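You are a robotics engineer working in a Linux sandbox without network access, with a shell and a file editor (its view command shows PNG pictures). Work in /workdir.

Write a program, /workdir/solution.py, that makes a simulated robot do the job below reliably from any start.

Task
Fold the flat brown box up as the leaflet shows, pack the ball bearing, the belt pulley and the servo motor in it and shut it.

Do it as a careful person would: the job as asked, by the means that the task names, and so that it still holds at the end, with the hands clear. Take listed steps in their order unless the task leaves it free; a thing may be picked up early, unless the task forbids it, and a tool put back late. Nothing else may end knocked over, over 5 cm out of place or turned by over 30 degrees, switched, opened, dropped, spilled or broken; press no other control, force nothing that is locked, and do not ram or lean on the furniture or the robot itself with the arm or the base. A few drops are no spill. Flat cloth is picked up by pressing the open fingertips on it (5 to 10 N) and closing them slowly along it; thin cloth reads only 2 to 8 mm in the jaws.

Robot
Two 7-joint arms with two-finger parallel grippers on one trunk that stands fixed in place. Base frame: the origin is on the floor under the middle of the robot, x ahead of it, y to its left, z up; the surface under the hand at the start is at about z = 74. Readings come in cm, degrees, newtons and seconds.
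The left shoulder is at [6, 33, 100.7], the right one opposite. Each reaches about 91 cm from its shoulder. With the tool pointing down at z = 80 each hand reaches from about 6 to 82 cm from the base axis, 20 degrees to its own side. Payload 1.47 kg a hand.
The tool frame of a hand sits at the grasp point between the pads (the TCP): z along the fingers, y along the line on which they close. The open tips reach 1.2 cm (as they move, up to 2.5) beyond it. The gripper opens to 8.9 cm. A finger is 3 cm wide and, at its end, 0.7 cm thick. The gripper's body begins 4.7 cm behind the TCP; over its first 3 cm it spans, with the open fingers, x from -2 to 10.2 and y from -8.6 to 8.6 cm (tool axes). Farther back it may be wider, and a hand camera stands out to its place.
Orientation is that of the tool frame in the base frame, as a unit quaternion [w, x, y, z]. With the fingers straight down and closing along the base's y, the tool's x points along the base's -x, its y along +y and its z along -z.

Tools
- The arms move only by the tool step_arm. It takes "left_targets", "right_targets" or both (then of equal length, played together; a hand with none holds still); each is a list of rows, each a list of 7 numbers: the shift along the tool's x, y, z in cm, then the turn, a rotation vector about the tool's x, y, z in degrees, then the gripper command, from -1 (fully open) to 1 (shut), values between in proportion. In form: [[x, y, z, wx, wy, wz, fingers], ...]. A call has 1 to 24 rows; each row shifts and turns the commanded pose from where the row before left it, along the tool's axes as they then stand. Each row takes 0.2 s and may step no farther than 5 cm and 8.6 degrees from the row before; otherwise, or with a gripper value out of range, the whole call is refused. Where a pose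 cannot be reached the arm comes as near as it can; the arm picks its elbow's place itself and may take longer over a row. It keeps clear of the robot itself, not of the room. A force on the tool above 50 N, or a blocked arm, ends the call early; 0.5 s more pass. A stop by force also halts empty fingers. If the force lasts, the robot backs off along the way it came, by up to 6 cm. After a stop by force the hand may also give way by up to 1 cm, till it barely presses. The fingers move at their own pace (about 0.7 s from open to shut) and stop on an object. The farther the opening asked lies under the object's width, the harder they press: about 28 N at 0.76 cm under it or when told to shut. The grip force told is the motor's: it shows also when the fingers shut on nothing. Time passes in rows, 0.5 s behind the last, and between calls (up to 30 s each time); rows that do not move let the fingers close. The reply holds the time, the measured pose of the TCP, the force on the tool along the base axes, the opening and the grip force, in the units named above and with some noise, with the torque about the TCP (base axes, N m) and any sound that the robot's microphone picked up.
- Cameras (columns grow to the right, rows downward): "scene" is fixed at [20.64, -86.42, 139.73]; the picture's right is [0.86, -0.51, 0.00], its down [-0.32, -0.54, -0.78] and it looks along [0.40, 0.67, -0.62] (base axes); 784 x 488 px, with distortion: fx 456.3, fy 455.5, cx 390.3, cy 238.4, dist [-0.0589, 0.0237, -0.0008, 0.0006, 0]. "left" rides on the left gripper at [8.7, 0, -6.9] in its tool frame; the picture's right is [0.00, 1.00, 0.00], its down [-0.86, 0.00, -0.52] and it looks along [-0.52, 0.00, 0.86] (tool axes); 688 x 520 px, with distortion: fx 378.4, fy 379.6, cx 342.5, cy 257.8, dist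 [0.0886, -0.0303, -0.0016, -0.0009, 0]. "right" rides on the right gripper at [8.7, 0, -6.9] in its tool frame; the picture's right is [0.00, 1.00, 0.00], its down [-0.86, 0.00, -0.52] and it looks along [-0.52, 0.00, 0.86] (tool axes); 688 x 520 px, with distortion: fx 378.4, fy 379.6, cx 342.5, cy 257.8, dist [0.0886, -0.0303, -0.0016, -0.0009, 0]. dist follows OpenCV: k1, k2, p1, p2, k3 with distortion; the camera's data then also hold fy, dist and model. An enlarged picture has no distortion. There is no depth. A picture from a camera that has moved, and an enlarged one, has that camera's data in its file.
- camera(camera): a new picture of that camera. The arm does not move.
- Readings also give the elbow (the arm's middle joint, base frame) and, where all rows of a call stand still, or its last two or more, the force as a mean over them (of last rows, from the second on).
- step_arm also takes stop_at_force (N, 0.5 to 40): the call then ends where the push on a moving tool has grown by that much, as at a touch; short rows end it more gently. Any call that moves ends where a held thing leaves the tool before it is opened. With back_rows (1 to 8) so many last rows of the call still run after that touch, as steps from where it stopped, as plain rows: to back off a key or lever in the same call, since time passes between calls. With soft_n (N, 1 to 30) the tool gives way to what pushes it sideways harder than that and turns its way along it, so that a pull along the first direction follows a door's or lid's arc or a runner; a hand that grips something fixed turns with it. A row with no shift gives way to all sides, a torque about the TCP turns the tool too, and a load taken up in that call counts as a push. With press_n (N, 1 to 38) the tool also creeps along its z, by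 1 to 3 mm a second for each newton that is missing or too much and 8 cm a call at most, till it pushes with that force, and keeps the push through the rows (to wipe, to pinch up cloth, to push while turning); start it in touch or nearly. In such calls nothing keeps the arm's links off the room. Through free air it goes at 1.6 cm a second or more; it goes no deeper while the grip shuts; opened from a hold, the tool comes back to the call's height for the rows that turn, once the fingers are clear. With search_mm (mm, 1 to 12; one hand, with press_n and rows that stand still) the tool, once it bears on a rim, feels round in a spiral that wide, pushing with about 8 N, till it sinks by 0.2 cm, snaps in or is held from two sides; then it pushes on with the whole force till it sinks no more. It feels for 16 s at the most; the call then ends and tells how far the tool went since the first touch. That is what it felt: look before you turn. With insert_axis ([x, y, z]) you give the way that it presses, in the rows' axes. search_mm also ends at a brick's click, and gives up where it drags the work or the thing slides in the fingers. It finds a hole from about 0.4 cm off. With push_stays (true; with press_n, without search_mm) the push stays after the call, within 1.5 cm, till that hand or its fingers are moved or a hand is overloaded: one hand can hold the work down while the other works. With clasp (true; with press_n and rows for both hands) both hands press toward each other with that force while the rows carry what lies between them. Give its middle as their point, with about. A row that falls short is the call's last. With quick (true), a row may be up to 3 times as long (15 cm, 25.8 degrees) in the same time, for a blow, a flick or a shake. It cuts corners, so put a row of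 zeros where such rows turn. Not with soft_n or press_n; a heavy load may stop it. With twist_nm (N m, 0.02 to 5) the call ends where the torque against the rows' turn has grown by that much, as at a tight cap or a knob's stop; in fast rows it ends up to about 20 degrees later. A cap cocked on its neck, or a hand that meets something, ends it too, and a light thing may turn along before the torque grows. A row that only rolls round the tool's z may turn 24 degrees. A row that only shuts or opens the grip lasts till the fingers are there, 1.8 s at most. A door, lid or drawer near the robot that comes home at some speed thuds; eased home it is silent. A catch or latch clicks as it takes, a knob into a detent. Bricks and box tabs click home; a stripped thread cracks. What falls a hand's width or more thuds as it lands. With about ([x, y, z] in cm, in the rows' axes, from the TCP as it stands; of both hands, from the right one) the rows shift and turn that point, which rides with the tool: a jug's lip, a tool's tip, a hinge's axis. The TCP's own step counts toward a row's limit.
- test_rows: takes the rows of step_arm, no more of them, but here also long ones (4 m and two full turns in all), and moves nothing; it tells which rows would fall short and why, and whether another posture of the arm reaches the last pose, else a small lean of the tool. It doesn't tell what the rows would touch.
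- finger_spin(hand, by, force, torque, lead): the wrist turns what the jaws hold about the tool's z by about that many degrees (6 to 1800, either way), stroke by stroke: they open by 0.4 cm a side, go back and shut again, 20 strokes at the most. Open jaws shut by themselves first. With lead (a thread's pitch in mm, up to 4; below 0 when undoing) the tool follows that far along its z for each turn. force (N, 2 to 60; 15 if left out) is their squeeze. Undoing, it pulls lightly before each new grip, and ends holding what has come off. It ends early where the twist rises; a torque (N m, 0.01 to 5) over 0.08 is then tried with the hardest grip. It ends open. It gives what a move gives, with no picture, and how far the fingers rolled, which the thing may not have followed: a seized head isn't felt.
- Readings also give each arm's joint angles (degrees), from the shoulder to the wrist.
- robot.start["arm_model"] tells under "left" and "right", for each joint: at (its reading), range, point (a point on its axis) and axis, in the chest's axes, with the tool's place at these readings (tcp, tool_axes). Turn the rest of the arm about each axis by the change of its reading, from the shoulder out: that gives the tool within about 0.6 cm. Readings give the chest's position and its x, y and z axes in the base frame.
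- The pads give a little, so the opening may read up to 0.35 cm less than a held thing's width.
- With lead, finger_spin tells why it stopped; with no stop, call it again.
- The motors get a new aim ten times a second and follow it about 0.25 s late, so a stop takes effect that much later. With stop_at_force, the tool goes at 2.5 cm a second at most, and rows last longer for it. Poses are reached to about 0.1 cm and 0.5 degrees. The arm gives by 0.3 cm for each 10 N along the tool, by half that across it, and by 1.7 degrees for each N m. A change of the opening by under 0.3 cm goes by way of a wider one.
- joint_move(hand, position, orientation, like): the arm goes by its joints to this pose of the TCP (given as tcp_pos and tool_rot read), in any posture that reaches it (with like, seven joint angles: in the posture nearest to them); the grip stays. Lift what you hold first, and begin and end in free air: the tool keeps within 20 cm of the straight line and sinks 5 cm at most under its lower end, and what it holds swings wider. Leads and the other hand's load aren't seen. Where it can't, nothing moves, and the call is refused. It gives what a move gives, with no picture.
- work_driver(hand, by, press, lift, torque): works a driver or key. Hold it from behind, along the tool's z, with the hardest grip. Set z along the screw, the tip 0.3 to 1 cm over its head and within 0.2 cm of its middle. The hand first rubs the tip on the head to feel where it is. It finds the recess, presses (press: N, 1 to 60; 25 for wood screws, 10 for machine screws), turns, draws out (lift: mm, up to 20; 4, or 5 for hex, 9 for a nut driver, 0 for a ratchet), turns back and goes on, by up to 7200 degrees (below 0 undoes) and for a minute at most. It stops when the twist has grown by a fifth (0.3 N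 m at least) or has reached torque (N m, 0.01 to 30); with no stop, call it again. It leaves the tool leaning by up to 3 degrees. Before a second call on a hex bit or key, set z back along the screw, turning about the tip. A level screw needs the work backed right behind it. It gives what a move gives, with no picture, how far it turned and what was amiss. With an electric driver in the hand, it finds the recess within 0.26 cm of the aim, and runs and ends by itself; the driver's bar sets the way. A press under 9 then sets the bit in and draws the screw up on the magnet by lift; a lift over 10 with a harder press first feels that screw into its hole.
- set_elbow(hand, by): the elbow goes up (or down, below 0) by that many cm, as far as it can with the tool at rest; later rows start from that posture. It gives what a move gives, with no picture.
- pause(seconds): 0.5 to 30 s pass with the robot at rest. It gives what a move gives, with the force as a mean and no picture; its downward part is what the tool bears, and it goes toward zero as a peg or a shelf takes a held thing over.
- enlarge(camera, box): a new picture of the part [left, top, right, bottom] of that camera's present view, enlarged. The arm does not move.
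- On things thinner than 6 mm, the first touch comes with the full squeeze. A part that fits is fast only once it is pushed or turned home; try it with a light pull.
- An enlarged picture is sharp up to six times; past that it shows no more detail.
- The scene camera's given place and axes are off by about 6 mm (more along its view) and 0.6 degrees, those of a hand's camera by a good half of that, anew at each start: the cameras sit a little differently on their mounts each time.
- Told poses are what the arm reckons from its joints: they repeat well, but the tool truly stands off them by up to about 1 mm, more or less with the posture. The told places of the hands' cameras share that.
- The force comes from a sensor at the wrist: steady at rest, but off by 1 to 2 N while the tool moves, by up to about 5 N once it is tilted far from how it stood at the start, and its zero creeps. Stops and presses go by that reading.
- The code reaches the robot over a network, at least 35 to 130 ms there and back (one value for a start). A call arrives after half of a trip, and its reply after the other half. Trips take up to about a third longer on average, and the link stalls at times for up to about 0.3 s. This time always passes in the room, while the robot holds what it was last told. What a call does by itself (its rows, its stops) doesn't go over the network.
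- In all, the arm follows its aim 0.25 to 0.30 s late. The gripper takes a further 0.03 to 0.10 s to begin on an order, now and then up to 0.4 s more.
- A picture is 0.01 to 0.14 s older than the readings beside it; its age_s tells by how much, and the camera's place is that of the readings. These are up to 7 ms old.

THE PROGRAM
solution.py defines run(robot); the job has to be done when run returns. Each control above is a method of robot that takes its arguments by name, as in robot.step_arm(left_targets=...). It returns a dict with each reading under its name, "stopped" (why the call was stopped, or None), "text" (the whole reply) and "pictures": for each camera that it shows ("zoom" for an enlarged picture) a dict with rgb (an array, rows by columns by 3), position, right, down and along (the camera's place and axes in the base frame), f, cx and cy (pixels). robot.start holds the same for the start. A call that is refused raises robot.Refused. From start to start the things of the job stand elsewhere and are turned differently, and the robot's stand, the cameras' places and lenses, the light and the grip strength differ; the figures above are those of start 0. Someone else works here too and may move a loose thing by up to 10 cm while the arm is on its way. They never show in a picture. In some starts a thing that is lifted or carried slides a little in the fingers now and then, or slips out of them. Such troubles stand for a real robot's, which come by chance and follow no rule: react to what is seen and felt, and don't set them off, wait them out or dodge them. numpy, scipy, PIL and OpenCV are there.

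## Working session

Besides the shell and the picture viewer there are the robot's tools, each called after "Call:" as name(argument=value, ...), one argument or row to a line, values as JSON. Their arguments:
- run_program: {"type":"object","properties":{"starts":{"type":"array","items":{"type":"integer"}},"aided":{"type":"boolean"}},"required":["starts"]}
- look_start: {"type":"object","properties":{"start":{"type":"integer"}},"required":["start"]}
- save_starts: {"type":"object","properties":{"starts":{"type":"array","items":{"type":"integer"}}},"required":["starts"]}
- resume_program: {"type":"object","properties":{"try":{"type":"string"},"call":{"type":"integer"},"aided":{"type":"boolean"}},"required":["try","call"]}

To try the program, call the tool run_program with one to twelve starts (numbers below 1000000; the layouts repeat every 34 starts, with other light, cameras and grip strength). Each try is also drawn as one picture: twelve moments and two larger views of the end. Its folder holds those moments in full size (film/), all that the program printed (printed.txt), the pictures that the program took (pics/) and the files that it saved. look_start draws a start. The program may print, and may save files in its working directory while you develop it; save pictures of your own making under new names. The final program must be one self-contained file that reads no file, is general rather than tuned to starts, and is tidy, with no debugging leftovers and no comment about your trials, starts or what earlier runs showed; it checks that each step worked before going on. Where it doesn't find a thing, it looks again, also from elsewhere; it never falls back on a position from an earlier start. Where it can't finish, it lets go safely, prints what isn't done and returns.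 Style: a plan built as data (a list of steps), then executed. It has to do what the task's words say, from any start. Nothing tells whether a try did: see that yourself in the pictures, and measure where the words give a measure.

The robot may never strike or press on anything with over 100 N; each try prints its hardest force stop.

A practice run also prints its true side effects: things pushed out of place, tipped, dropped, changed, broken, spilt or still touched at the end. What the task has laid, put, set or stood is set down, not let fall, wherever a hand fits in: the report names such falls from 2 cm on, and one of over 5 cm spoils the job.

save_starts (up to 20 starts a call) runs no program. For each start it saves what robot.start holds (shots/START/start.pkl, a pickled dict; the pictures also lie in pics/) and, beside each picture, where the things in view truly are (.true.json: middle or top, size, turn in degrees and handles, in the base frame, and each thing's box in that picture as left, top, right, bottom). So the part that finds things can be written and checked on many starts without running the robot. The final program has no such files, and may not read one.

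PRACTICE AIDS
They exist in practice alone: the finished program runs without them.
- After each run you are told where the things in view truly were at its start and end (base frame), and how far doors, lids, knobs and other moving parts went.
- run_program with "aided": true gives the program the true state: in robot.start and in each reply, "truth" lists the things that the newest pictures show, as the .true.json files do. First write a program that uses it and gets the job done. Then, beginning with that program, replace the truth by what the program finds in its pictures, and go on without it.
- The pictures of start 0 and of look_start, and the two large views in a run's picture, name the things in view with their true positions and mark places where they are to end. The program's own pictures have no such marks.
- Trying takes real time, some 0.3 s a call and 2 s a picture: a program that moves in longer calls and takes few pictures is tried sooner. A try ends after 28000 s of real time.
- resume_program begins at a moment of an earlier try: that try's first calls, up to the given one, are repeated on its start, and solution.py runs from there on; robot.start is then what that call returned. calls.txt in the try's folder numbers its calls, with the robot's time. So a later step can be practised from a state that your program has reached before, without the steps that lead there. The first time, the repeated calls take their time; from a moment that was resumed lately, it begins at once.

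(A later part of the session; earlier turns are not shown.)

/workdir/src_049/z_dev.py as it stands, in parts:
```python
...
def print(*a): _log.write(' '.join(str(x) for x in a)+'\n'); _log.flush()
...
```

View /workdir/v/a.png

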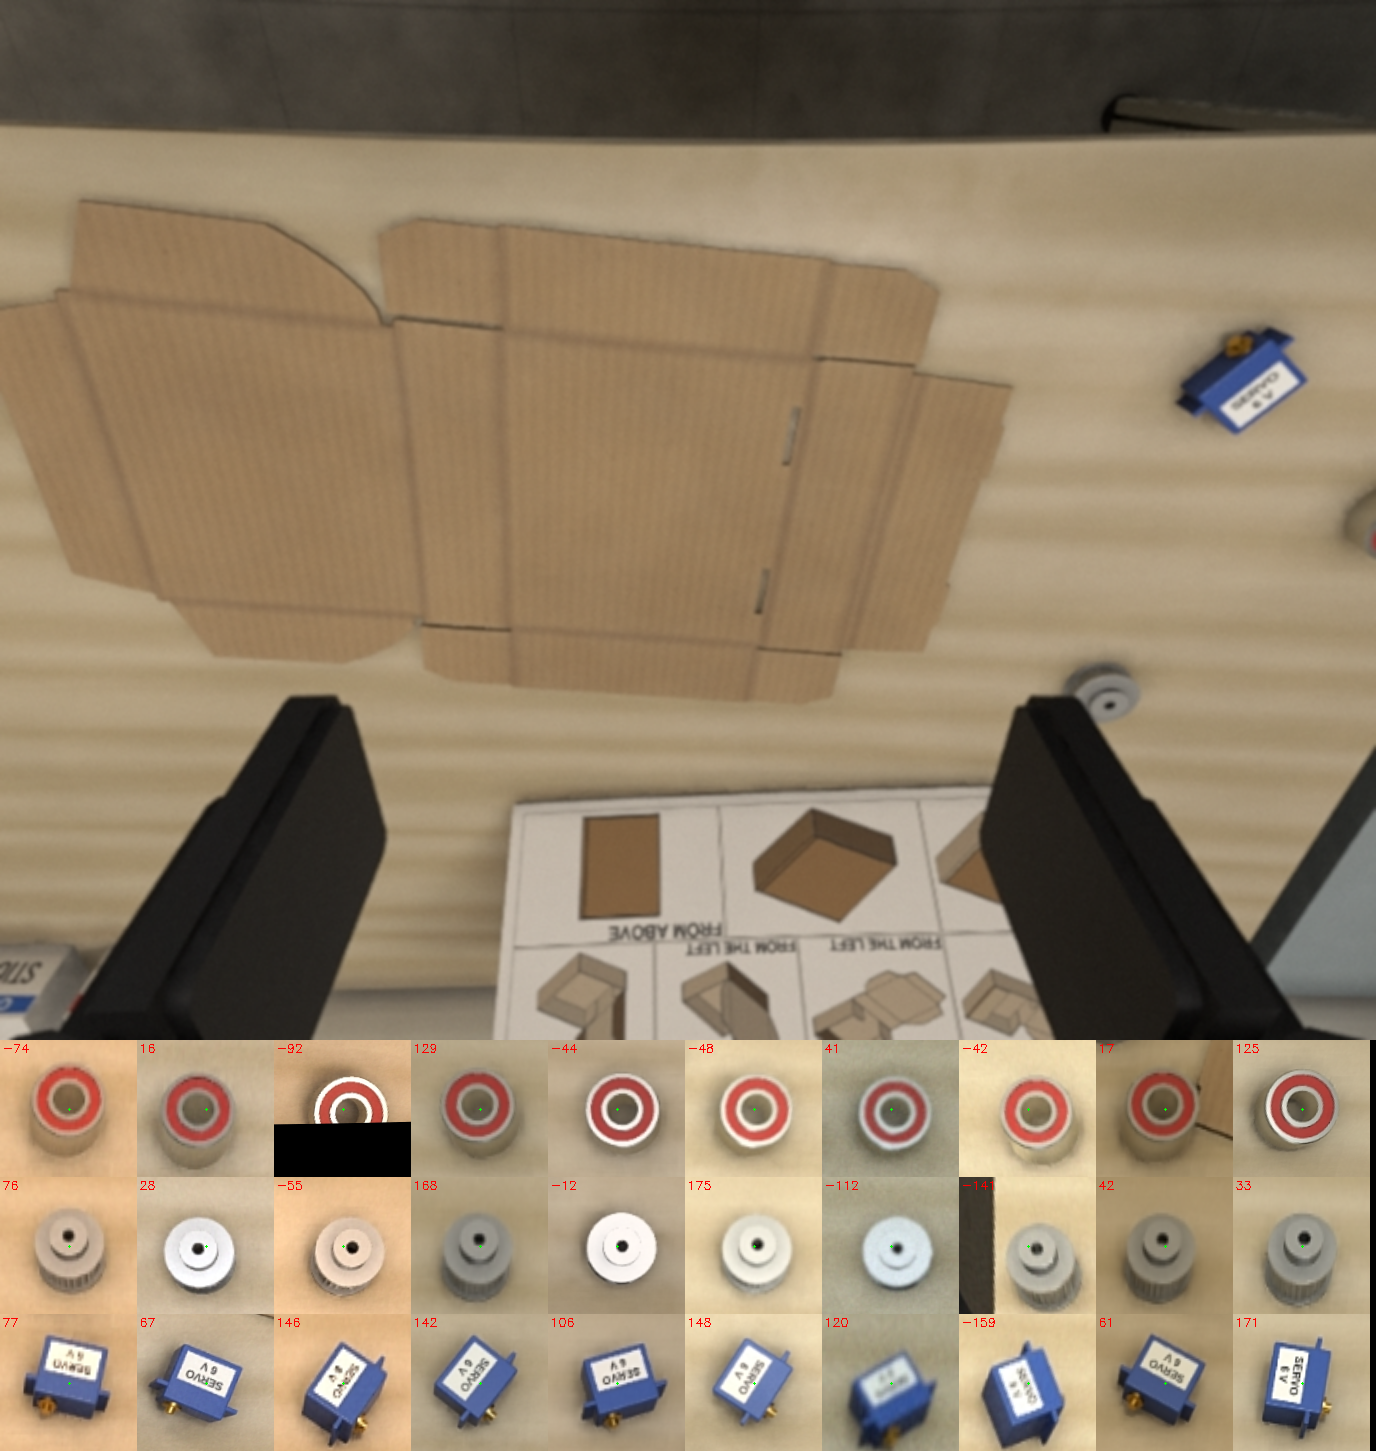

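```bash
cd /workdir; cat dev/kin.py; python - <<'E'
import pickle,numpy as np,json
d=pickle.load(open('shots/4/start.pkl','rb'))
for h in ('left','right'): print([j['range'] for j in d['arm_model'][h]['joints']] if 'joints' in d['arm_model'][h] else d['arm_model'][h].keys())
SH={'L':np.array([6,33.]),'R':np.array([6,-33.])}
def sd(a,b,c,d):
    t=np.linspace(0,1,40)[:,None]; return np.linalg.norm((a+t*(b-a))[:,None]-(c+t*(d-c))[None],axis=2).min()
for s in range(34):
    T={}
    for c in ['scene','left','right']:
        for t in json.load(open(f'shots/{s}/pics/000_{c}.true.json'))['things']: T[t['name']]=t
    b=T['flat brown box']; o=np.array(b['centre'][:2]); y=np.radians(b['yaw']%360-180); R=np.array([[np.cos(y),-np.sin(y)],[np.sin(y),np.cos(y)]])
    out=f"{s:2d} {o} {np.degrees(y):4.0f} "
    for w,h,sg in (('R','L',1),('L','R',-1)):
        for sh in (0,4.5):
            W=o+R@[-17,sh]; W2=o+R@[-8,sh-5*sg]; H=o+R@[1,sh+2.5*sg]; Hw=H+R@[-3,sg*9]
            az=np.degrees(np.arctan2(*(W-SH[w])[::-1]))
            out+=f" | {w}{sh:3.1f} rw{max(np.linalg.norm(W-SH[w]),np.linalg.norm(W2-SH[w])):3.0f} rh{np.linalg.norm(Hw-SH[h]):3.0f} gap{sd(SH[w],W,SH[h],Hw):3.0f} j7 {(180+np.degrees(y)-az+180)%360-180:4.0f}"
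    print(out)
E
```

```text
import pickle,numpy as np
from scipy.spatial.transform import Rotation as Rot
from scipy.optimize import least_squares
M=pickle.load(open('/workdir/shots/0/start.pkl','rb'))['arm_model']
def fk(h,q):
    m=M[h]; R=np.eye(3); t=np.zeros(3); pts=[]
    for i in range(7):
        p=np.array(m['point'][i]); r=Rot.from_rotvec(np.radians(q[i]-m['at'][i])*np.array(m['axis'][i])).as_matrix()
        pts.append(R@p+t+[0,0,100.7]); t=R@(p-r@p)+t; R=R@r
    return R@np.array(m['tcp'])+t+[0,0,100.7],R@np.array(m['tool_axes']).T,pts
def ik(h,p,R,q0):
    rg=np.array(M[h]['range'])
    def f(q):
        a,b,_=fk(h,q); return np.r_[a-p,30*Rot.from_matrix(b.T@R).as_rotvec(),0.002*(q-q0)]
    r=least_squares(f,np.clip(q0,rg[:,0]+1,rg[:,1]-1),bounds=(rg[:,0],rg[:,1])); return r.x,np.linalg.norm(r.fun[:6])
if __name__=='__main__':
    np.set_printoptions(precision=1,suppress=True)
    from lib import frame
    for h,p in (('left',[45,15,95]),('right',[45,-25,95]),('left',[52,-12,77]),('right',[70,-16,77])):
        q,e=ik(h,np.array(p,float),frame([0,0,-1],[1,0,0]),np.array([0,0,0,110,0,80,0.])); print(h,p,q,e,fk(h,q)[2][3])
dict_keys(['at', 'range', 'point', 'axis', 'slides', 'tcp', 'tool_axes'])
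dict_keys(['at', 'range', 'point', 'axis', 'slides', 'tcp', 'tool_axes'])
 0 [ 58.8 -23.9]  -29  | R0.0 rw 44 rh 73 gap 14 j7  126 | R4.5 rw 47 rh 72 gap 13 j7  123 | L0.0 rw 69 rh 45 gap 17 j7 -157 | L4.5 rw 67 rh 48 gap 18 j7 -161
 1 [ 55.8 -27.1]    4  | R0.0 rw 42 rh 68 gap 19 j7  176 | R4.5 rw 42 rh 64 gap 19 j7  168 | L0.0 rw 70 rh 49 gap  9 j7 -114 | L4.5 rw 66 rh 48 gap 10 j7 -116
 2 [52.3 -8.1]   -7  | R0.0 rw 43 rh 54 gap 17 j7  130 | R4.5 rw 46 rh 53 gap 16 j7  127 | L0.0 rw 52 rh 45 gap 17 j7 -134 | L4.5 rw 50 rh 47 gap 17 j7 -138
 3 [48.8  6.3]  -40  | R0.0 rw 58 rh 51 gap  5 j7   81 | R4.5 rw 63 rh 53 gap  4 j7   81 | L0.0 rw 44 rh 46 gap 19 j7  168 | L4.5 rw 45 rh 51 gap 19 j7  161
 4 [ 57.1 -11.5]   -4  | R0.0 rw 46 rh 60 gap 17 j7  142 | R4.5 rw 48 rh 58 gap 17 j7  138 | L0.0 rw 58 rh 49 gap 15 j7 -132 | L4.5 rw 56 rh 51 gap 16 j7 -136
 5 [ 49.1 -13.9]   27  | R0.0 rw 40 rh 52 gap 19 j7 -175 | R4.5 rw 39 rh 48 gap 19 j7  176 | L0.0 rw 61 rh 47 gap  7 j7  -90 | L4.5 rw 57 rh 46 gap  8 j7  -90
 6 [ 62.6 -17.9]  -21  | R0.0 rw 49 rh 71 gap 15 j7  132 | R4.5 rw 52 rh 70 gap 14 j7  128 | L0.0 rw 67 rh 51 gap 17 j7 -153 | L4.5 rw 66 rh 53 gap 18 j7 -157
 7 [ 58.9 -12.3]  -16  | R0.0 rw 47 rh 64 gap 15 j7  129 | R4.5 rw 50 rh 63 gap 14 j7  126 | L0.0 rw 60 rh 49 gap 17 j7 -148 | L4.5 rw 59 rh 51 gap 18 j7 -152
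 8 [ 55.5 -14.2]  -17  | R0.0 rw 44 rh 62 gap 16 j7  127 | R4.5 rw 47 rh 61 gap 15 j7  124 | L0.0 rw 59 rh 45 gap 17 j7 -145 | L4.5 rw 57 rh 47 gap 18 j7 -149
 9 [ 61.6 -28.5]  -11  | R0.0 rw 47 rh 75 gap 18 j7  158 | R4.5 rw 48 rh 73 gap 17 j7  152 | L0.0 rw 74 rh 52 gap 13 j7 -135 | L4.5 rw 71 rh 52 gap 14 j7 -137
10 [48.  -6.3]  -15  | R0.0 rw 41 rh 51 gap 16 j7  114 | R4.5 rw 44 rh 50 gap 15 j7  112 | L0.0 rw 48 rh 40 gap 18 j7 -141 | L4.5 rw 46 rh 43 gap 19 j7 -146
11 [ 61.7 -14.3]   12  | R0.0 rw 50 rh 63 gap 19 j7  171 | R4.5 rw 51 rh 60 gap 19 j7  165 | L0.0 rw 64 rh 57 gap 10 j7 -116 | L4.5 rw 61 rh 56 gap 11 j7 -117
12 [ 61.  -13.4]   30  | R0.0 rw 52 rh 60 gap 19 j7 -165 | R4.5 rw 51 rh 56 gap 19 j7 -172 | L0.0 rw 68 rh 60 gap  5 j7  -96 | L4.5 rw 64 rh 58 gap  6 j7  -97
13 [55.6 -9.2]   19  | R0.0 rw 47 rh 54 gap 19 j7  170 | R4.5 rw 47 rh 51 gap 19 j7  164 | L0.0 rw 58 rh 53 gap 10 j7 -106 | L4.5 rw 54 rh 53 gap 11 j7 -107
14 [ 61.7 -18.1]   -4  | R0.0 rw 49 rh 67 gap 18 j7  153 | R4.5 rw 50 rh 65 gap 17 j7  148 | L0.0 rw 66 rh 53 gap 13 j7 -132 | L4.5 rw 63 rh 54 gap 15 j7 -135
15 [ 55.  -31.3]   15  | R0.0 rw 43 rh 69 gap 19 j7 -160 | R4.5 rw 41 rh 65 gap 19 j7 -168 | L0.0 rw 76 rh 51 gap  4 j7 -100 | L4.5 rw 72 rh 49 gap  5 j7 -101
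16 [ 56.2 -25.4]   11  | R0.0 rw 43 rh 66 gap 19 j7 -176 | R4.5 rw 43 rh 62 gap 19 j7  176 | L0.0 rw 70 rh 51 gap  7 j7 -108 | L4.5 rw 66 rh 50 gap  9 j7 -109
17 [ 56.3 -11.8]    6  | R0.0 rw 46 rh 58 gap 19 j7  156 | R4.5 rw 47 rh 55 gap 18 j7  150 | L0.0 rw 58 rh 50 gap 13 j7 -120 | L4.5 rw 55 rh 51 gap 14 j7 -122
18 [ 52.5 -12.3]   -5  | R0.0 rw 41 rh 57 gap 18 j7  138 | R4.5 rw 44 rh 54 gap 17 j7  133 | L0.0 rw 56 rh 45 gap 15 j7 -129 | L4.5 rw 53 rh 46 gap 16 j7 -132
19 [ 55.6 -11.2]  -10  | R0.0 rw 45 rh 59 gap 16 j7  133 | R4.5 rw 47 rh 58 gap 16 j7  129 | L0.0 rw 57 rh 47 gap 17 j7 -139 | L4.5 rw 55 rh 49 gap 17 j7 -142
20 [52.1 -4.9]   11  | R0.0 rw 45 rh 50 gap 19 j7  151 | R4.5 rw 46 rh 47 gap 18 j7  145 | L0.0 rw 51 rh 49 gap 14 j7 -115 | L4.5 rw 47 rh 50 gap 15 j7 -117
21 [ 65.5 -15.4]  -18  | R0.0 rw 53 rh 71 gap 15 j7  134 | R4.5 rw 55 rh 71 gap 14 j7  131 | L0.0 rw 67 rh 55 gap 17 j7 -153 | L4.5 rw 66 rh 57 gap 17 j7 -157
22 [ 48.6 -11.9]  -21  | R0.0 rw 39 rh 56 gap 15 j7  114 | R4.5 rw 42 rh 55 gap 14 j7  111 | L0.0 rw 53 rh 38 gap 18 j7 -146 | L4.5 rw 51 rh 41 gap 19 j7 -150
23 [ 57.1 -11.9]  -21  | R0.0 rw 46 rh 63 gap 14 j7  121 | R4.5 rw 49 rh 62 gap 13 j7  119 | L0.0 rw 59 rh 46 gap 18 j7 -153 | L4.5 rw 58 rh 49 gap 18 j7 -158
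24 [ 59.2 -23.4]   -8  | R0.0 rw 45 rh 69 gap 18 j7  154 | R4.5 rw 46 rh 67 gap 17 j7  148 | L0.0 rw 68 rh 50 gap 13 j7 -132 | L4.5 rw 65 rh 50 gap 14 j7 -135
25 [60.9  4.2]  -36  | R0.0 rw 63 rh 63 gap  6 j7   95 | R4.5 rw 67 rh 64 gap  5 j7   95 | L0.0 rw 55 rh 55 gap 19 j7  169 | L4.5 rw 56 rh 59 gap 19 j7  163
26 [ 63.7 -32.7]  -25  | R0.0 rw 48 rh 82 gap 15 j7  145 | R4.5 rw 50 rh 80 gap 15 j7  140 | L0.0 rw 78 rh 52 gap 15 j7 -151 | L4.5 rw 76 rh 53 gap 16 j7 -154
27 [ 51.  -12.5]    4  | R0.0 rw 40 rh 54 gap 19 j7  149 | R4.5 rw 42 rh 51 gap 18 j7  143 | L0.0 rw 55 rh 45 gap 13 j7 -117 | L4.5 rw 52 rh 46 gap 15 j7 -119
28 [ 47.3 -15.9]  -10  | R0.0 rw 35 rh 56 gap 18 j7  131 | R4.5 rw 38 rh 53 gap 17 j7  126 | L0.0 rw 55 rh 38 gap 16 j7 -128 | L4.5 rw 52 rh 40 gap 17 j7 -131
29 [ 55.5 -12.7]  -22  | R0.0 rw 44 rh 62 gap 14 j7  120 | R4.5 rw 48 rh 62 gap 13 j7  117 | L0.0 rw 58 rh 45 gap 18 j7 -153 | L4.5 rw 57 rh 47 gap 18 j7 -157
30 [59.  -8.6]  -28  | R0.0 rw 50 rh 64 gap 12 j7  112 | R4.5 rw 54 rh 64 gap 11 j7  110 | L0.0 rw 59 rh 48 gap 19 j7 -166 | L4.5 rw 58 rh 52 gap 19 j7 -172
31 [ 60.5 -13. ]   10  | R0.0 rw 49 rh 61 gap 19 j7  166 | R4.5 rw 50 rh 58 gap 19 j7  160 | L0.0 rw 62 rh 55 gap 11 j7 -118 | L4.5 rw 59 rh 55 gap 12 j7 -120
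32 [ 58.4 -24.6]   22  | R0.0 rw 47 rh 66 gap 19 j7 -161 | R4.5 rw 45 rh 62 gap 19 j7 -168 | L0.0 rw 74 rh 55 gap  4 j7  -98 | L4.5 rw 69 rh 53 gap  5 j7  -98
33 [51.9 -5.7]    2  | R0.0 rw 44 rh 51 gap 18 j7  139 | R4.5 rw 46 rh 49 gap 17 j7  135 | L0.0 rw 51 rh 47 gap 15 j7 -124 | L4.5 rw 48 rh 49 gap 16 j7 -128
```

```bash
cd /workdir; grep -l -i drag runs/*/solution.py | head -20; for r in 015_start33 016_start4 017_start27 019_start2 020_start2; do echo $r; f=runs/$r/log.txt; [ -f $f ] || f=runs/$r/printed.txt; head -c 1500 $f; echo; done
```

```text
015_start33
  REACH ['right hand out of reach, approached as far as the arm can: row 4 (row 4: the arm is stretched; short by 1.7 cm and 0.0 degrees)']

016_start4

== park t= 0.0
  1 jm L[-17.38 32.38 25.29] w8.88 box[0.0 0.0 0.1]0/0 
  2 jm R[-12.97 -31.51 25.27] w8.88 
== slide_blank t= 7.7
  3 jm L[-0.23 10.46 13.16]F[-1.2 -0.3 -0.1] w8.88 
  4 jm R[4.97 -13.14 13.16] w8.88 
  5 mv L[-0.01 10.00 1.30]F[-1.5 -0.7 -0.3] 
  6 touch L[0.04 10.05 0.56]F[-1.4 -0.6 0.1] box[0.0 0.0 0.2]0/0 
  7 mv R[5.13 -13.01 1.39] 
  8 touch R[5.11 -13.00 0.34]F[0.2 0.0 1.1] 
  9 mv L[-4.12 5.32 0.50]F[0.4 1.0 5.0] R[2.35 -17.25 0.31]F[1.2 2.1 6.4] box[-2.3 -3.7 0.2]0/0 
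 10 mv L[-4.32 5.28 8.16]F[-1.1 -0.4 -0.1] R[2.30 -17.35 7.95] box[-2.4 -3.8 0.2]0/0 
== relocate t= 22.7
== fold_side 1 t= 22.7
 11 mv L[-1.56 2.51 1.27]F[-1.2 -0.5 -0.3] box[0.0 0.0 0.2]0/0 
 12 touch L[-1.48 2.51 0.49]F[-1.1 -0.7 0.6] box[0.0 0.0 0.1]0/0 
 13 press L[-1.25 2.31 0.39]F[-6.2 3.7 16.2] box[0.2 -0.1 0.1]0/0 
 14 jm R[17.73 -0.02 10.02] box[0.2 -0.2 0.1]0/0 
 15 mv R[17.76 0.01 0.60] 
 16 touch R[17.77 0.06 -0.01] 
 17 mv R[17.81 -0.00 0.07] 
 18 touch R[17.18 -0.03 0.16]F[1.5 -0.3 0.2] 
 19 mv R[16.99 -0.22 0.26]F[14.3 -0.1 0.0] box[0.1 -0.3 0.1]0/0 Sf=2
 20 mv R[14.28 0.04 4.40] box[0.0 -0.3 0.1]0/0 Sf=13
FAILED the side didn't come up
END Sf=13

017_start27

== park t= 0.0
  1 jm L[-6.53 35.05 25.26] w8.89 box[0.0 0.0 0.1]0/0 
  2 jm R[-11.09 -28.84 25.21] w8.89 
== fric t= 7.5
vert 0.35 [-3, 0, 0] hand [-2.9 0.1 0.0] box [-1.6 -0.1 0.0] F [2.3 0.2 6.1]
vert 0.35 [0, 3, 0] hand [-0.3 2.6 0.0] box [0.0 1.5 0.0] F [0.1 -2.7 5.1]
vert 0.35 [3, 0, 0] hand [3.0 0.3 -0.0] box [1.7 0.0 0.0] F [-3.9 0.2 9.0]
vert 0.35 [0, -3, 0] hand [0.3 -2.8 0.0] box [0.3 -1.7 0.0] F [-0.2 3.3 9.5]
vert 1.0 [-3, 0, 0] hand [-2.6 0.1 -0.0] box [-1.7 0.0 0.0] F [4.2 0.7 11.1]
vert 1.0 [0, 3, 0] hand [-0.5 2.5 0.0] box [-0.3 1.3 0.0] F [-1.3 -4.3 11.2]
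vert 1.0 [3, 0, 0] hand [2.8 0.2 0.0] box [2.0 0.0 0.0] F [-5.9 -0.7 13.7]
vert 1.0 [0, -3, 0] hand [0.5 -2.4 0.0] box [0.3 -1.6 0.0] F [-0.8 5.5 13.7]
x10 0.35 [-3, 0, 0] hand [-2.8 0.1 -0.0] box [-1.6 -0.1 0.0] F [2.1 0.1 5.1]
x10 0.35 [0, 3, 0] hand [-0.4 2.6 0.0] box [-0.1 1.5 0.0] F [0.0 -2.5 6.2]
x10 0.35 [3, 0, 0] hand [3.0 0.2 -0.0] box [2.0 -0.1 0.0] F [-3.1 -0.4 8.7]
x10 0.35 [0, -3, 0] hand [0.4 -2.6 -0.0] box [0.3 -1.8 0.0] F [1.1 3.1 7.8]
x10 1.0 [-3, 0, 0] hand [-2.4 0.0 0.0] box [-1.6 -0.1 0.0] F [4.4 0.6 10.7]
x10 1.0 [0, 3, 0] hand [-0.7 2.5 0.0] box [-0.4 1.6 0.0] F [-0.1 -4.3 9.6]
x10 1.0 [3, 0, 0] hand [2.8 0.2 0.0] box [2.0 -0.1 0.0] F [-6.7 2.5 16.8]
x10 1.0 [0, -3, 0] hand [0.7 -2.4 -0.0] box [0.5 -1.8 0.0] F [0.3 5.1 13.0]
x25 0.35 [-3, 0, 0] hand [-2.9 0.1 -0.0] box [-1.7 -0.1 0.0] F [2.8 0.6 5.2]
x25 0.35 [0, 3, 0] hand [-0.3 2.7 0.0] box [-0.1 1.6 0.0] F [0.9 -2.1 5.9]
x25 0.35 [
019_start2

== park t= 0.0
  1 jm L[-13.88 28.59 25.24] w8.88 box[0.0 0.0 0.1]0/0 
  2 jm R[-6.13 -34.88 25.25] w8.88 
== fric t= 7.3
  3 mv L[-0.14 2.58 1.20] 
  4 touch L[-0.10 2.64 0.43]F[0.6 -0.0 0.9] 
  5 press L[0.17 2.48 0.31]F[-7.1 4.6 21.2] box[0.2 -0.2 0.1]0/0 
narrow
  6 jm R[-17.88 -0.01 11.31] w8.88 box[0.0 0.0 0.1]0/0 
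  7 mv R[-17.77 -0.01 0.56] 
  8 touch R[-17.87 0.02 -0.00] 
  9 mv R[-17.72 -0.03 0.20] 
 10 touch R[-16.84 -0.06 0.13] box[0.1 -0.1 0.1]0/0 
 11 mv R[-16.82 -0.01 0.15]F[-3.9 -0.6 0.0] 
 12 mv R[-16.76 0.87 0.08]F[-4.3 -2.5 0.0] box[0.2 -0.1 0.1]0/0 
 13 mv R[-16.75 1.95 0.14]F[-2.8 -1.7 0.2] 
 14 mv R[-16.74 2.96 0.17]F[-3.1 -2.1 -0.2] 
 15 mv R[-16.67 2.14 0.24]F[-2.7 1.8 -0.3] Sn=1
 16 mv R[-16.65 1.15 0.26]F[-3.5 1.9 0.0] Sn=0
 17 mv R[-16.67 0.17 0.25]F[-3.5 1.9 -0.3] box[0.3 -0.2 0.1]0/0 
 18 mv R[-16.68 -0.83 0.25]F[-3.3 1.8 0.2] 
 19 mv R[-17.74 -0.89 9.97] 
inner
 20 jm R[-13.20 -0.01 9.83] box[0.0 0.0 0.1]0/0 
 21 mv R[-13.37 0.03 0.88] w6.01 
 22 touch R[-13.25 -0.05 0.33] w6.03 
 23 mv R[-13.33 0.07 0.47] w6.01 
 24 touch R[-12.33 -0.01 0.55]F[-0.8 -1.0 2.7] w6.03 
 25 mv R[-12.15 0.05 0.58]F[-2.8 -0.3 3.3] w6.08 
 26 mv R[-12.03 0.93 0.59]F[-0.5 -2.1 3.3] w6.03 
 27 mv R[-12.02 1.98 0.56]F[-0.7 -2.7 4.2] w6.03 
 28 mv R[-12.03 2.93 0.57]F[-0.6 -2.5 4.2] w6.03 
 29 mv R[-12.10 2.22 0.60]F[-0.7 2.2 3.4] w6.03 
 30 mv R[-12.07 1.19 0.60]F[-1.2 2.4 3.6] w6.03 
 31 mv R[-12.08 0.14 0.60]F[-0.4 2.2 3.3] w6.03 
 32 mv R[-12.01 -0.80 0.62]F[-0.9 2.4 3
020_start2

== park t= 0.0
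  1 jm L[-13.89 28.65 25.23] w8.88 box[0.0 0.0 0.1]0/0 
  2 jm R[-6.10 -34.93 25.18] w8.88 
== fric t= 7.3
0 0.15 0.1 hand [-0.2 -6.0 0.0] box [0.4 -2.7 0.0] F [-0.1 1.7 3.6]
0 0.15 0.1 hand [0.1 6.1 -0.0] box [0.4 3.1 0.0] F [-1.2 -1.5 4.2]
0 0.15 0.3 hand [0.1 -6.0 -0.0] box [0.3 -3.1 0.0] F [-0.8 2.3 6.4]
0 0.15 0.3 hand [-0.0 6.0 -0.0] box [0.2 3.4 0.0] F [0.0 -2.4 4.8]
0 0.15 1.0 hand [-0.0 -6.0 0.0] box [0.2 -2.5 0.0] F [-0.7 1.8 5.1]
0 0.15 1.0 hand [0.0 5.9 -0.0] box [0.2 3.4 0.0] F [-0.2 -3.2 6.3]
0 0.15 3.0 hand [0.1 -6.0 -0.0] box [0.1 -1.1 0.0] F [0.1 1.6 2.2]
0 0.15 3.0 hand [0.0 5.9 0.0] box [0.1 1.4 0.0] F [0.4 -2.1 4.4]
0 0.5 0.1 hand [-0.1 -5.7 0.0] box [0.3 -3.1 0.0] F [0.5 3.0 6.8]
0 0.5 0.1 hand [0.2 5.5 -0.0] box [0.3 3.6 0.0] F [-1.3 -5.2 10.7]
0 0.5 0.3 hand [0.2 -5.8 -0.0] box [0.4 -3.4 0.0] F [-1.5 3.3 7.6]
0 0.5 0.3 hand [-0.0 5.5 -0.0] box [0.1 3.6 0.0] F [-0.8 -4.8 10.8]
0 0.5 1.0 hand [0.0 -5.8 0.0] box [0.2 -3.2 0.0] F [-0.5 2.5 6.5]
0 0.5 1.0 hand [0.1 5.5 -0.0] box [0.2 3.2 0.0] F [-0.6 -4.1 9.3]
0 0.5 3.0 hand [0.0 -5.6 0.0] box [0.2 -2.4 0.0] F [0.0 3.0 6.9]
0 0.5 3.0 hand [0.0 5.5 -0.0] box [0.1 2.0 0.0] F [-1.3 -4.1 9.3]
6 0.15 0.1 hand [-0.2 -6.0 -0.0] box [0.3 -2.0 0.0] F [-1.0 1.6 4.8]
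6 0.15 0.1 hand [0.2 5.9 0.0] box [-0.1 2.7 0.0] F [-0.3 -2.8 5.5]
6 0.15 0.3 hand [-0.1 -6.0 -0.0] box [0.3 -1.6 0.0] F [-0.6 1.3 2.5]
6 0.15 0.3 hand [0.1 6.0 -0.0] box [0.0 1.8 0.0] F [-0.3 -2.2 5.4]
6 0.15 1.0 hand [-0.1 -6.0 0.0] box [
```

```bash
cd /workdir; ls; ls src dev; cat mk.sh; cat lg; wc -l src/*
```

```text
dev
geo.py
lg
mk.sh
pics
runs
shots
solution.py
src
src_049
start0
summ.py
v
dev:
e1.py
e2.py
e3.py
e4.py
e5.py
kin.py
lib.py
o2.py
outline.py
sheet.py
sheet2.py
top.py
x.py

src:
a_motion.py
c_fold.py
z_dev.py
#!/bin/bash
cd /workdir; cat src/[a-y]_*.py src/z_dev.py > solution.py; if [ -n "$2" ]; then cat $2 >> solution.py; fi
echo "def run(robot): dev(robot,[$1])" >> solution.py; python -c "import ast;ast.parse(open('solution.py').read())"
#!/bin/bash
d=$(ls -d /workdir/runs/*/ | tail -${1:-1} | head -1); echo $d; cat $(find $d -name log.txt) | grep -v '^ *[0-9]* \(mv\|touch\|jm\) [LR]\[[^]]*\] *\(box\[-\?0.[01] -\?0.[01] 0.[12]\]-\?0/0\)\? *$' | sed 's/ box\[-\?0.[01] -\?0.[01] 0.[12]\]-\?0\/0//; s/stopped in row/row/' | cut -c1-230
  193 src/a_motion.py
  327 src/c_fold.py
   63 src/z_dev.py
  583 total
```

```bash
cd /workdir; cat src/a_motion.py
```

```text
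import re

import numpy as np
from scipy.spatial.transform import Rotation

HANDS = ("left", "right")
SHOULDERS = {"left": np.array([6.0, 33.0, 100.7]), "right": np.array([6.0, -33.0, 100.7])}
JAW_SPAN = 8.9
GIVE = 0.038  # cm that a hand strays outward for each newton it presses down
UP = np.array([0.0, 0.0, 1.0])


class Failed(Exception):
    """A step could not be done."""


def turn(axis, degrees):
    """Rotation matrix for a turn about an axis."""
    axis = np.asarray(axis, float)
    return Rotation.from_rotvec(np.radians(degrees) * axis / np.linalg.norm(axis)).as_matrix()


def heading(degrees):
    """Level unit vector."""
    return np.array([np.cos(np.radians(degrees)), np.sin(np.radians(degrees)), 0.0])


def down(yaw=0.0, lean=0.0, toward=0.0):
    """Tool pointing down, its camera toward `yaw`, its wrist leaning by `lean` toward `toward`."""
    return turn(heading(toward + 90), lean) @ turn(UP, yaw) @ np.diag([1.0, -1.0, -1.0])


def finger_length(opening):
    """How far the fingertips stand out beyond the TCP."""
    return np.sqrt(5.5 ** 2 - (opening / 2 - 0.85) ** 2) - 3.0


def outward(hand, aim):
    """Level direction from a hand's shoulder to an aim."""
    way = (aim.tcp - SHOULDERS[hand]) * [1, 1, 0]
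    return way / np.linalg.norm(way)


def bearing_of(vector):
    return np.degrees(np.arctan2(vector[1], vector[0]))


def wrist_turn(hand, aim):
    """The tool's yaw, counted so that the wrist never has to turn the camera through the direction of its shoulder."""
    azimuth = bearing_of(outward(hand, aim))
    return azimuth + (bearing_of(aim.rot[:, 0]) - azimuth + 180) % 360 - 180


class Aim:
    """A pose of a hand, given by the point between its fingertips, and the opening of its jaws."""

    def __init__(self, tip, rot, opening=0.0):
        self.tip, self.rot, self.opening = np.asarray(tip, float), rot, opening
        self.tcp = self.tip - finger_length(opening) * rot[:, 2]

    @classmethod
    def at_tcp(cls, tcp, rot, opening):
        return cls(tcp + finger_length(opening) * rot[:, 2], rot, opening)

    def shifted(self, by):
        return Aim(self.tip + by, self.rot, self.opening)

    def raised(self, by):
        return self.shifted(by * UP)

    def opened(self, opening):
        return Aim(self.tip, self.rot, opening)


class Arms:
    """Moves the hands along paths of aims and keeps track of what they were last told."""

    def __init__(self, robot):
        self.robot, self.reply = robot, robot.start
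        self.told, self.opening, self.clicks = {}, {}, 0
        for hand in HANDS:
            self.told[hand] = self.pose(hand)
            self.opening[hand] = self.width(hand) if self.width(hand) > 0.4 else 0.0

    def pose(self, hand):
        w, x, y, z = self.reply[hand + "_tool_rot"]
        return np.array(self.reply[hand + "_tcp_pos"], float), Rotation.from_quat([x, y, z, w]).as_matrix()

    def width(self, hand):
        return self.reply[hand + "_width"]

    def force(self, hand):
        return np.array(self.reply.get(hand + "_mean force", self.reply[hand + "_wrist_force"]), float)

    def here(self, hand):
        """Where the hand is, as an aim."""
        return Aim.at_tcp(*self.pose(hand), self.opening[hand])

    def call(self, control, **arguments):
        self.reply = getattr(self.robot, control)(**arguments)
        self.clicks += sum(line.count("click") for line in self.reply["text"].splitlines() if line.startswith("heard"))
        trace(self, control, arguments)
        return self.reply

    def divide(self, paths, step, swing):
        """Cuts the paths into equally many aims, each within a row's reach of the one before."""
        stops = {hand: [] for hand in paths}
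        last = {hand: self.told[hand] for hand in paths}
        for index in range(max(map(len, paths.values()))):
            aims = {hand: path[min(index, len(path) - 1)] for hand, path in paths.items()}
            shifts = {hand: aim.tcp - last[hand][0] for hand, aim in aims.items()}
            turns = {hand: Rotation.from_matrix(last[hand][1].T @ aim.rot).as_rotvec() for hand, aim in aims.items()}
            count = int(np.ceil(max(max(np.linalg.norm(shifts[hand]) / step, np.degrees(np.linalg.norm(turns[hand])) / swing)
                                    for hand in aims) - 1e-6)) or 1
            for hand, aim in aims.items():
                for share in np.linspace(0, 1, count + 1)[1:]:
                    rot = last[hand][1] @ Rotation.from_rotvec(share * turns[hand]).as_matrix()
                    stops[hand].append(Aim.at_tcp(last[hand][0] + share * shifts[hand], rot, aim.opening))
                last[hand] = aim.tcp, aim.rot
        return stops

    def rows(self, hand, aims):
        rows, (tcp, rot) = [], self.told[hand]
        for aim in aims:
            spin = Rotation.from_matrix(rot.T @ aim.rot).as_rotvec(degrees=True)
            rows.append([float(value) for value in (*(rot.T @ (aim.tcp - tcp)), *spin, 1 - 2 * aim.opening / JAW_SPAN)])
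            tcp, rot = aim.tcp, aim.rot
        return rows

    def move(self, paths, step=4.0, swing=8.0, free=False, carrying=False, **options):
        """Plays one path a hand, together. Returns why the move was stopped, or None."""
        paths = {hand: path if isinstance(path, list) else [path] for hand, path in paths.items()}
        while all(paths.values()):
            paths = self.divide(paths, step, swing)
            done = min(24, *map(len, paths.values()))
            reply = self.call("step_arm", **{hand + "_targets": self.rows(hand, path[:done]) for hand, path in paths.items()},
                              **options)
            stopped = reply["stopped"]
            if any(float(short) > 0.6 for short in re.findall(r"short by ([\d.]+) cm", reply["text"])):
                self.told = {hand: self.pose(hand) for hand in HANDS}
                raise Failed("a hand can't reach where it should")
            emptied = re.search(r"row (\d+).*left the tool", stopped or "")
            if emptied:
                done = min(done, int(emptied.group(1)))
            for hand, path in paths.items():
                adrift = stopped or "out of reach" in reply["text"] or "press_n" in options or (free and done == len(path))
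                self.opening[hand] = path[done - 1].opening
                self.told[hand] = self.pose(hand) if adrift else (path[done - 1].tcp, path[done - 1].rot)
            if stopped and (carrying or not emptied):
                return stopped
            paths = {hand: path[done:] for hand, path in paths.items()}
        return None

    def swing_to(self, hand, aim, like):
        """Goes through free air by the joints, into the posture nearest to `like`."""
        x, y, z, w = Rotation.from_matrix(aim.rot).as_quat()
        self.call("joint_move", hand=hand, position=[float(value) for value in aim.tcp],
                  orientation=[float(w), float(x), float(y), float(z)], like=[float(value) for value in like])
        self.told[hand] = self.pose(hand)

    def touch(self, hand, aim, force=3.0, step=0.15):
        """Creeps toward the aim. Returns where the hand met something, or None."""
        stopped = self.move({hand: aim}, step=step, stop_at_force=force)
        return self.here(hand) if stopped else None

    def press(self, hand, force, tug=(0, 0, 0)):
        """From a touch, presses straight down until the hand is next moved, straining sideways by `tug` cm more."""
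        aim = Aim.at_tcp(*self.told[hand], self.opening[hand]).shifted(np.asarray(tug, float))
        self.move({hand: [aim] * 4}, step=0.25, press_n=force, push_stays=True,
                  insert_axis=[float(value) for value in aim.rot.T @ -UP])

    def rise(self, hand, by):
        """Lifts the hand straight up into free air."""
        self.told[hand] = self.pose(hand)
        self.move({hand: self.here(hand).raised(by)}, step=2.5, free=True)

    def route(self, hand, aim, height):
        """A path to the aim by way of a safe height, the wrist turning the way that its joint allows."""
        start = self.here(hand)
        twist = wrist_turn(hand, aim) - wrist_turn(hand, start)
        tilt = Rotation.from_matrix(turn(UP, -twist) @ aim.rot @ start.rot.T).as_rotvec()
        first, last = (end.raised(max(0.0, height - end.tip[2])) for end in (start, aim))
        count = int(max(abs(twist) / 40, 1)) + 1
        return [Aim(first.tip + share * (last.tip - first.tip),
                    turn(UP, share * twist) @ Rotation.from_rotvec(share * tilt).as_matrix() @ start.rot, aim.opening)
                for share in np.linspace(0, 1, count + 1)] + [aim]

    def travel(self, aims, height):
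        """Takes the hands through free air to their aims."""
        self.told.update({hand: self.pose(hand) for hand in aims})
        stopped = self.move({hand: self.route(hand, aim, height) for hand, aim in aims.items()}, free=True)
        if stopped or any(np.linalg.norm(self.here(hand).tip - aim.tip) > 1.0 for hand, aim in aims.items()):
            raise Failed("a hand didn't get where it should")
```

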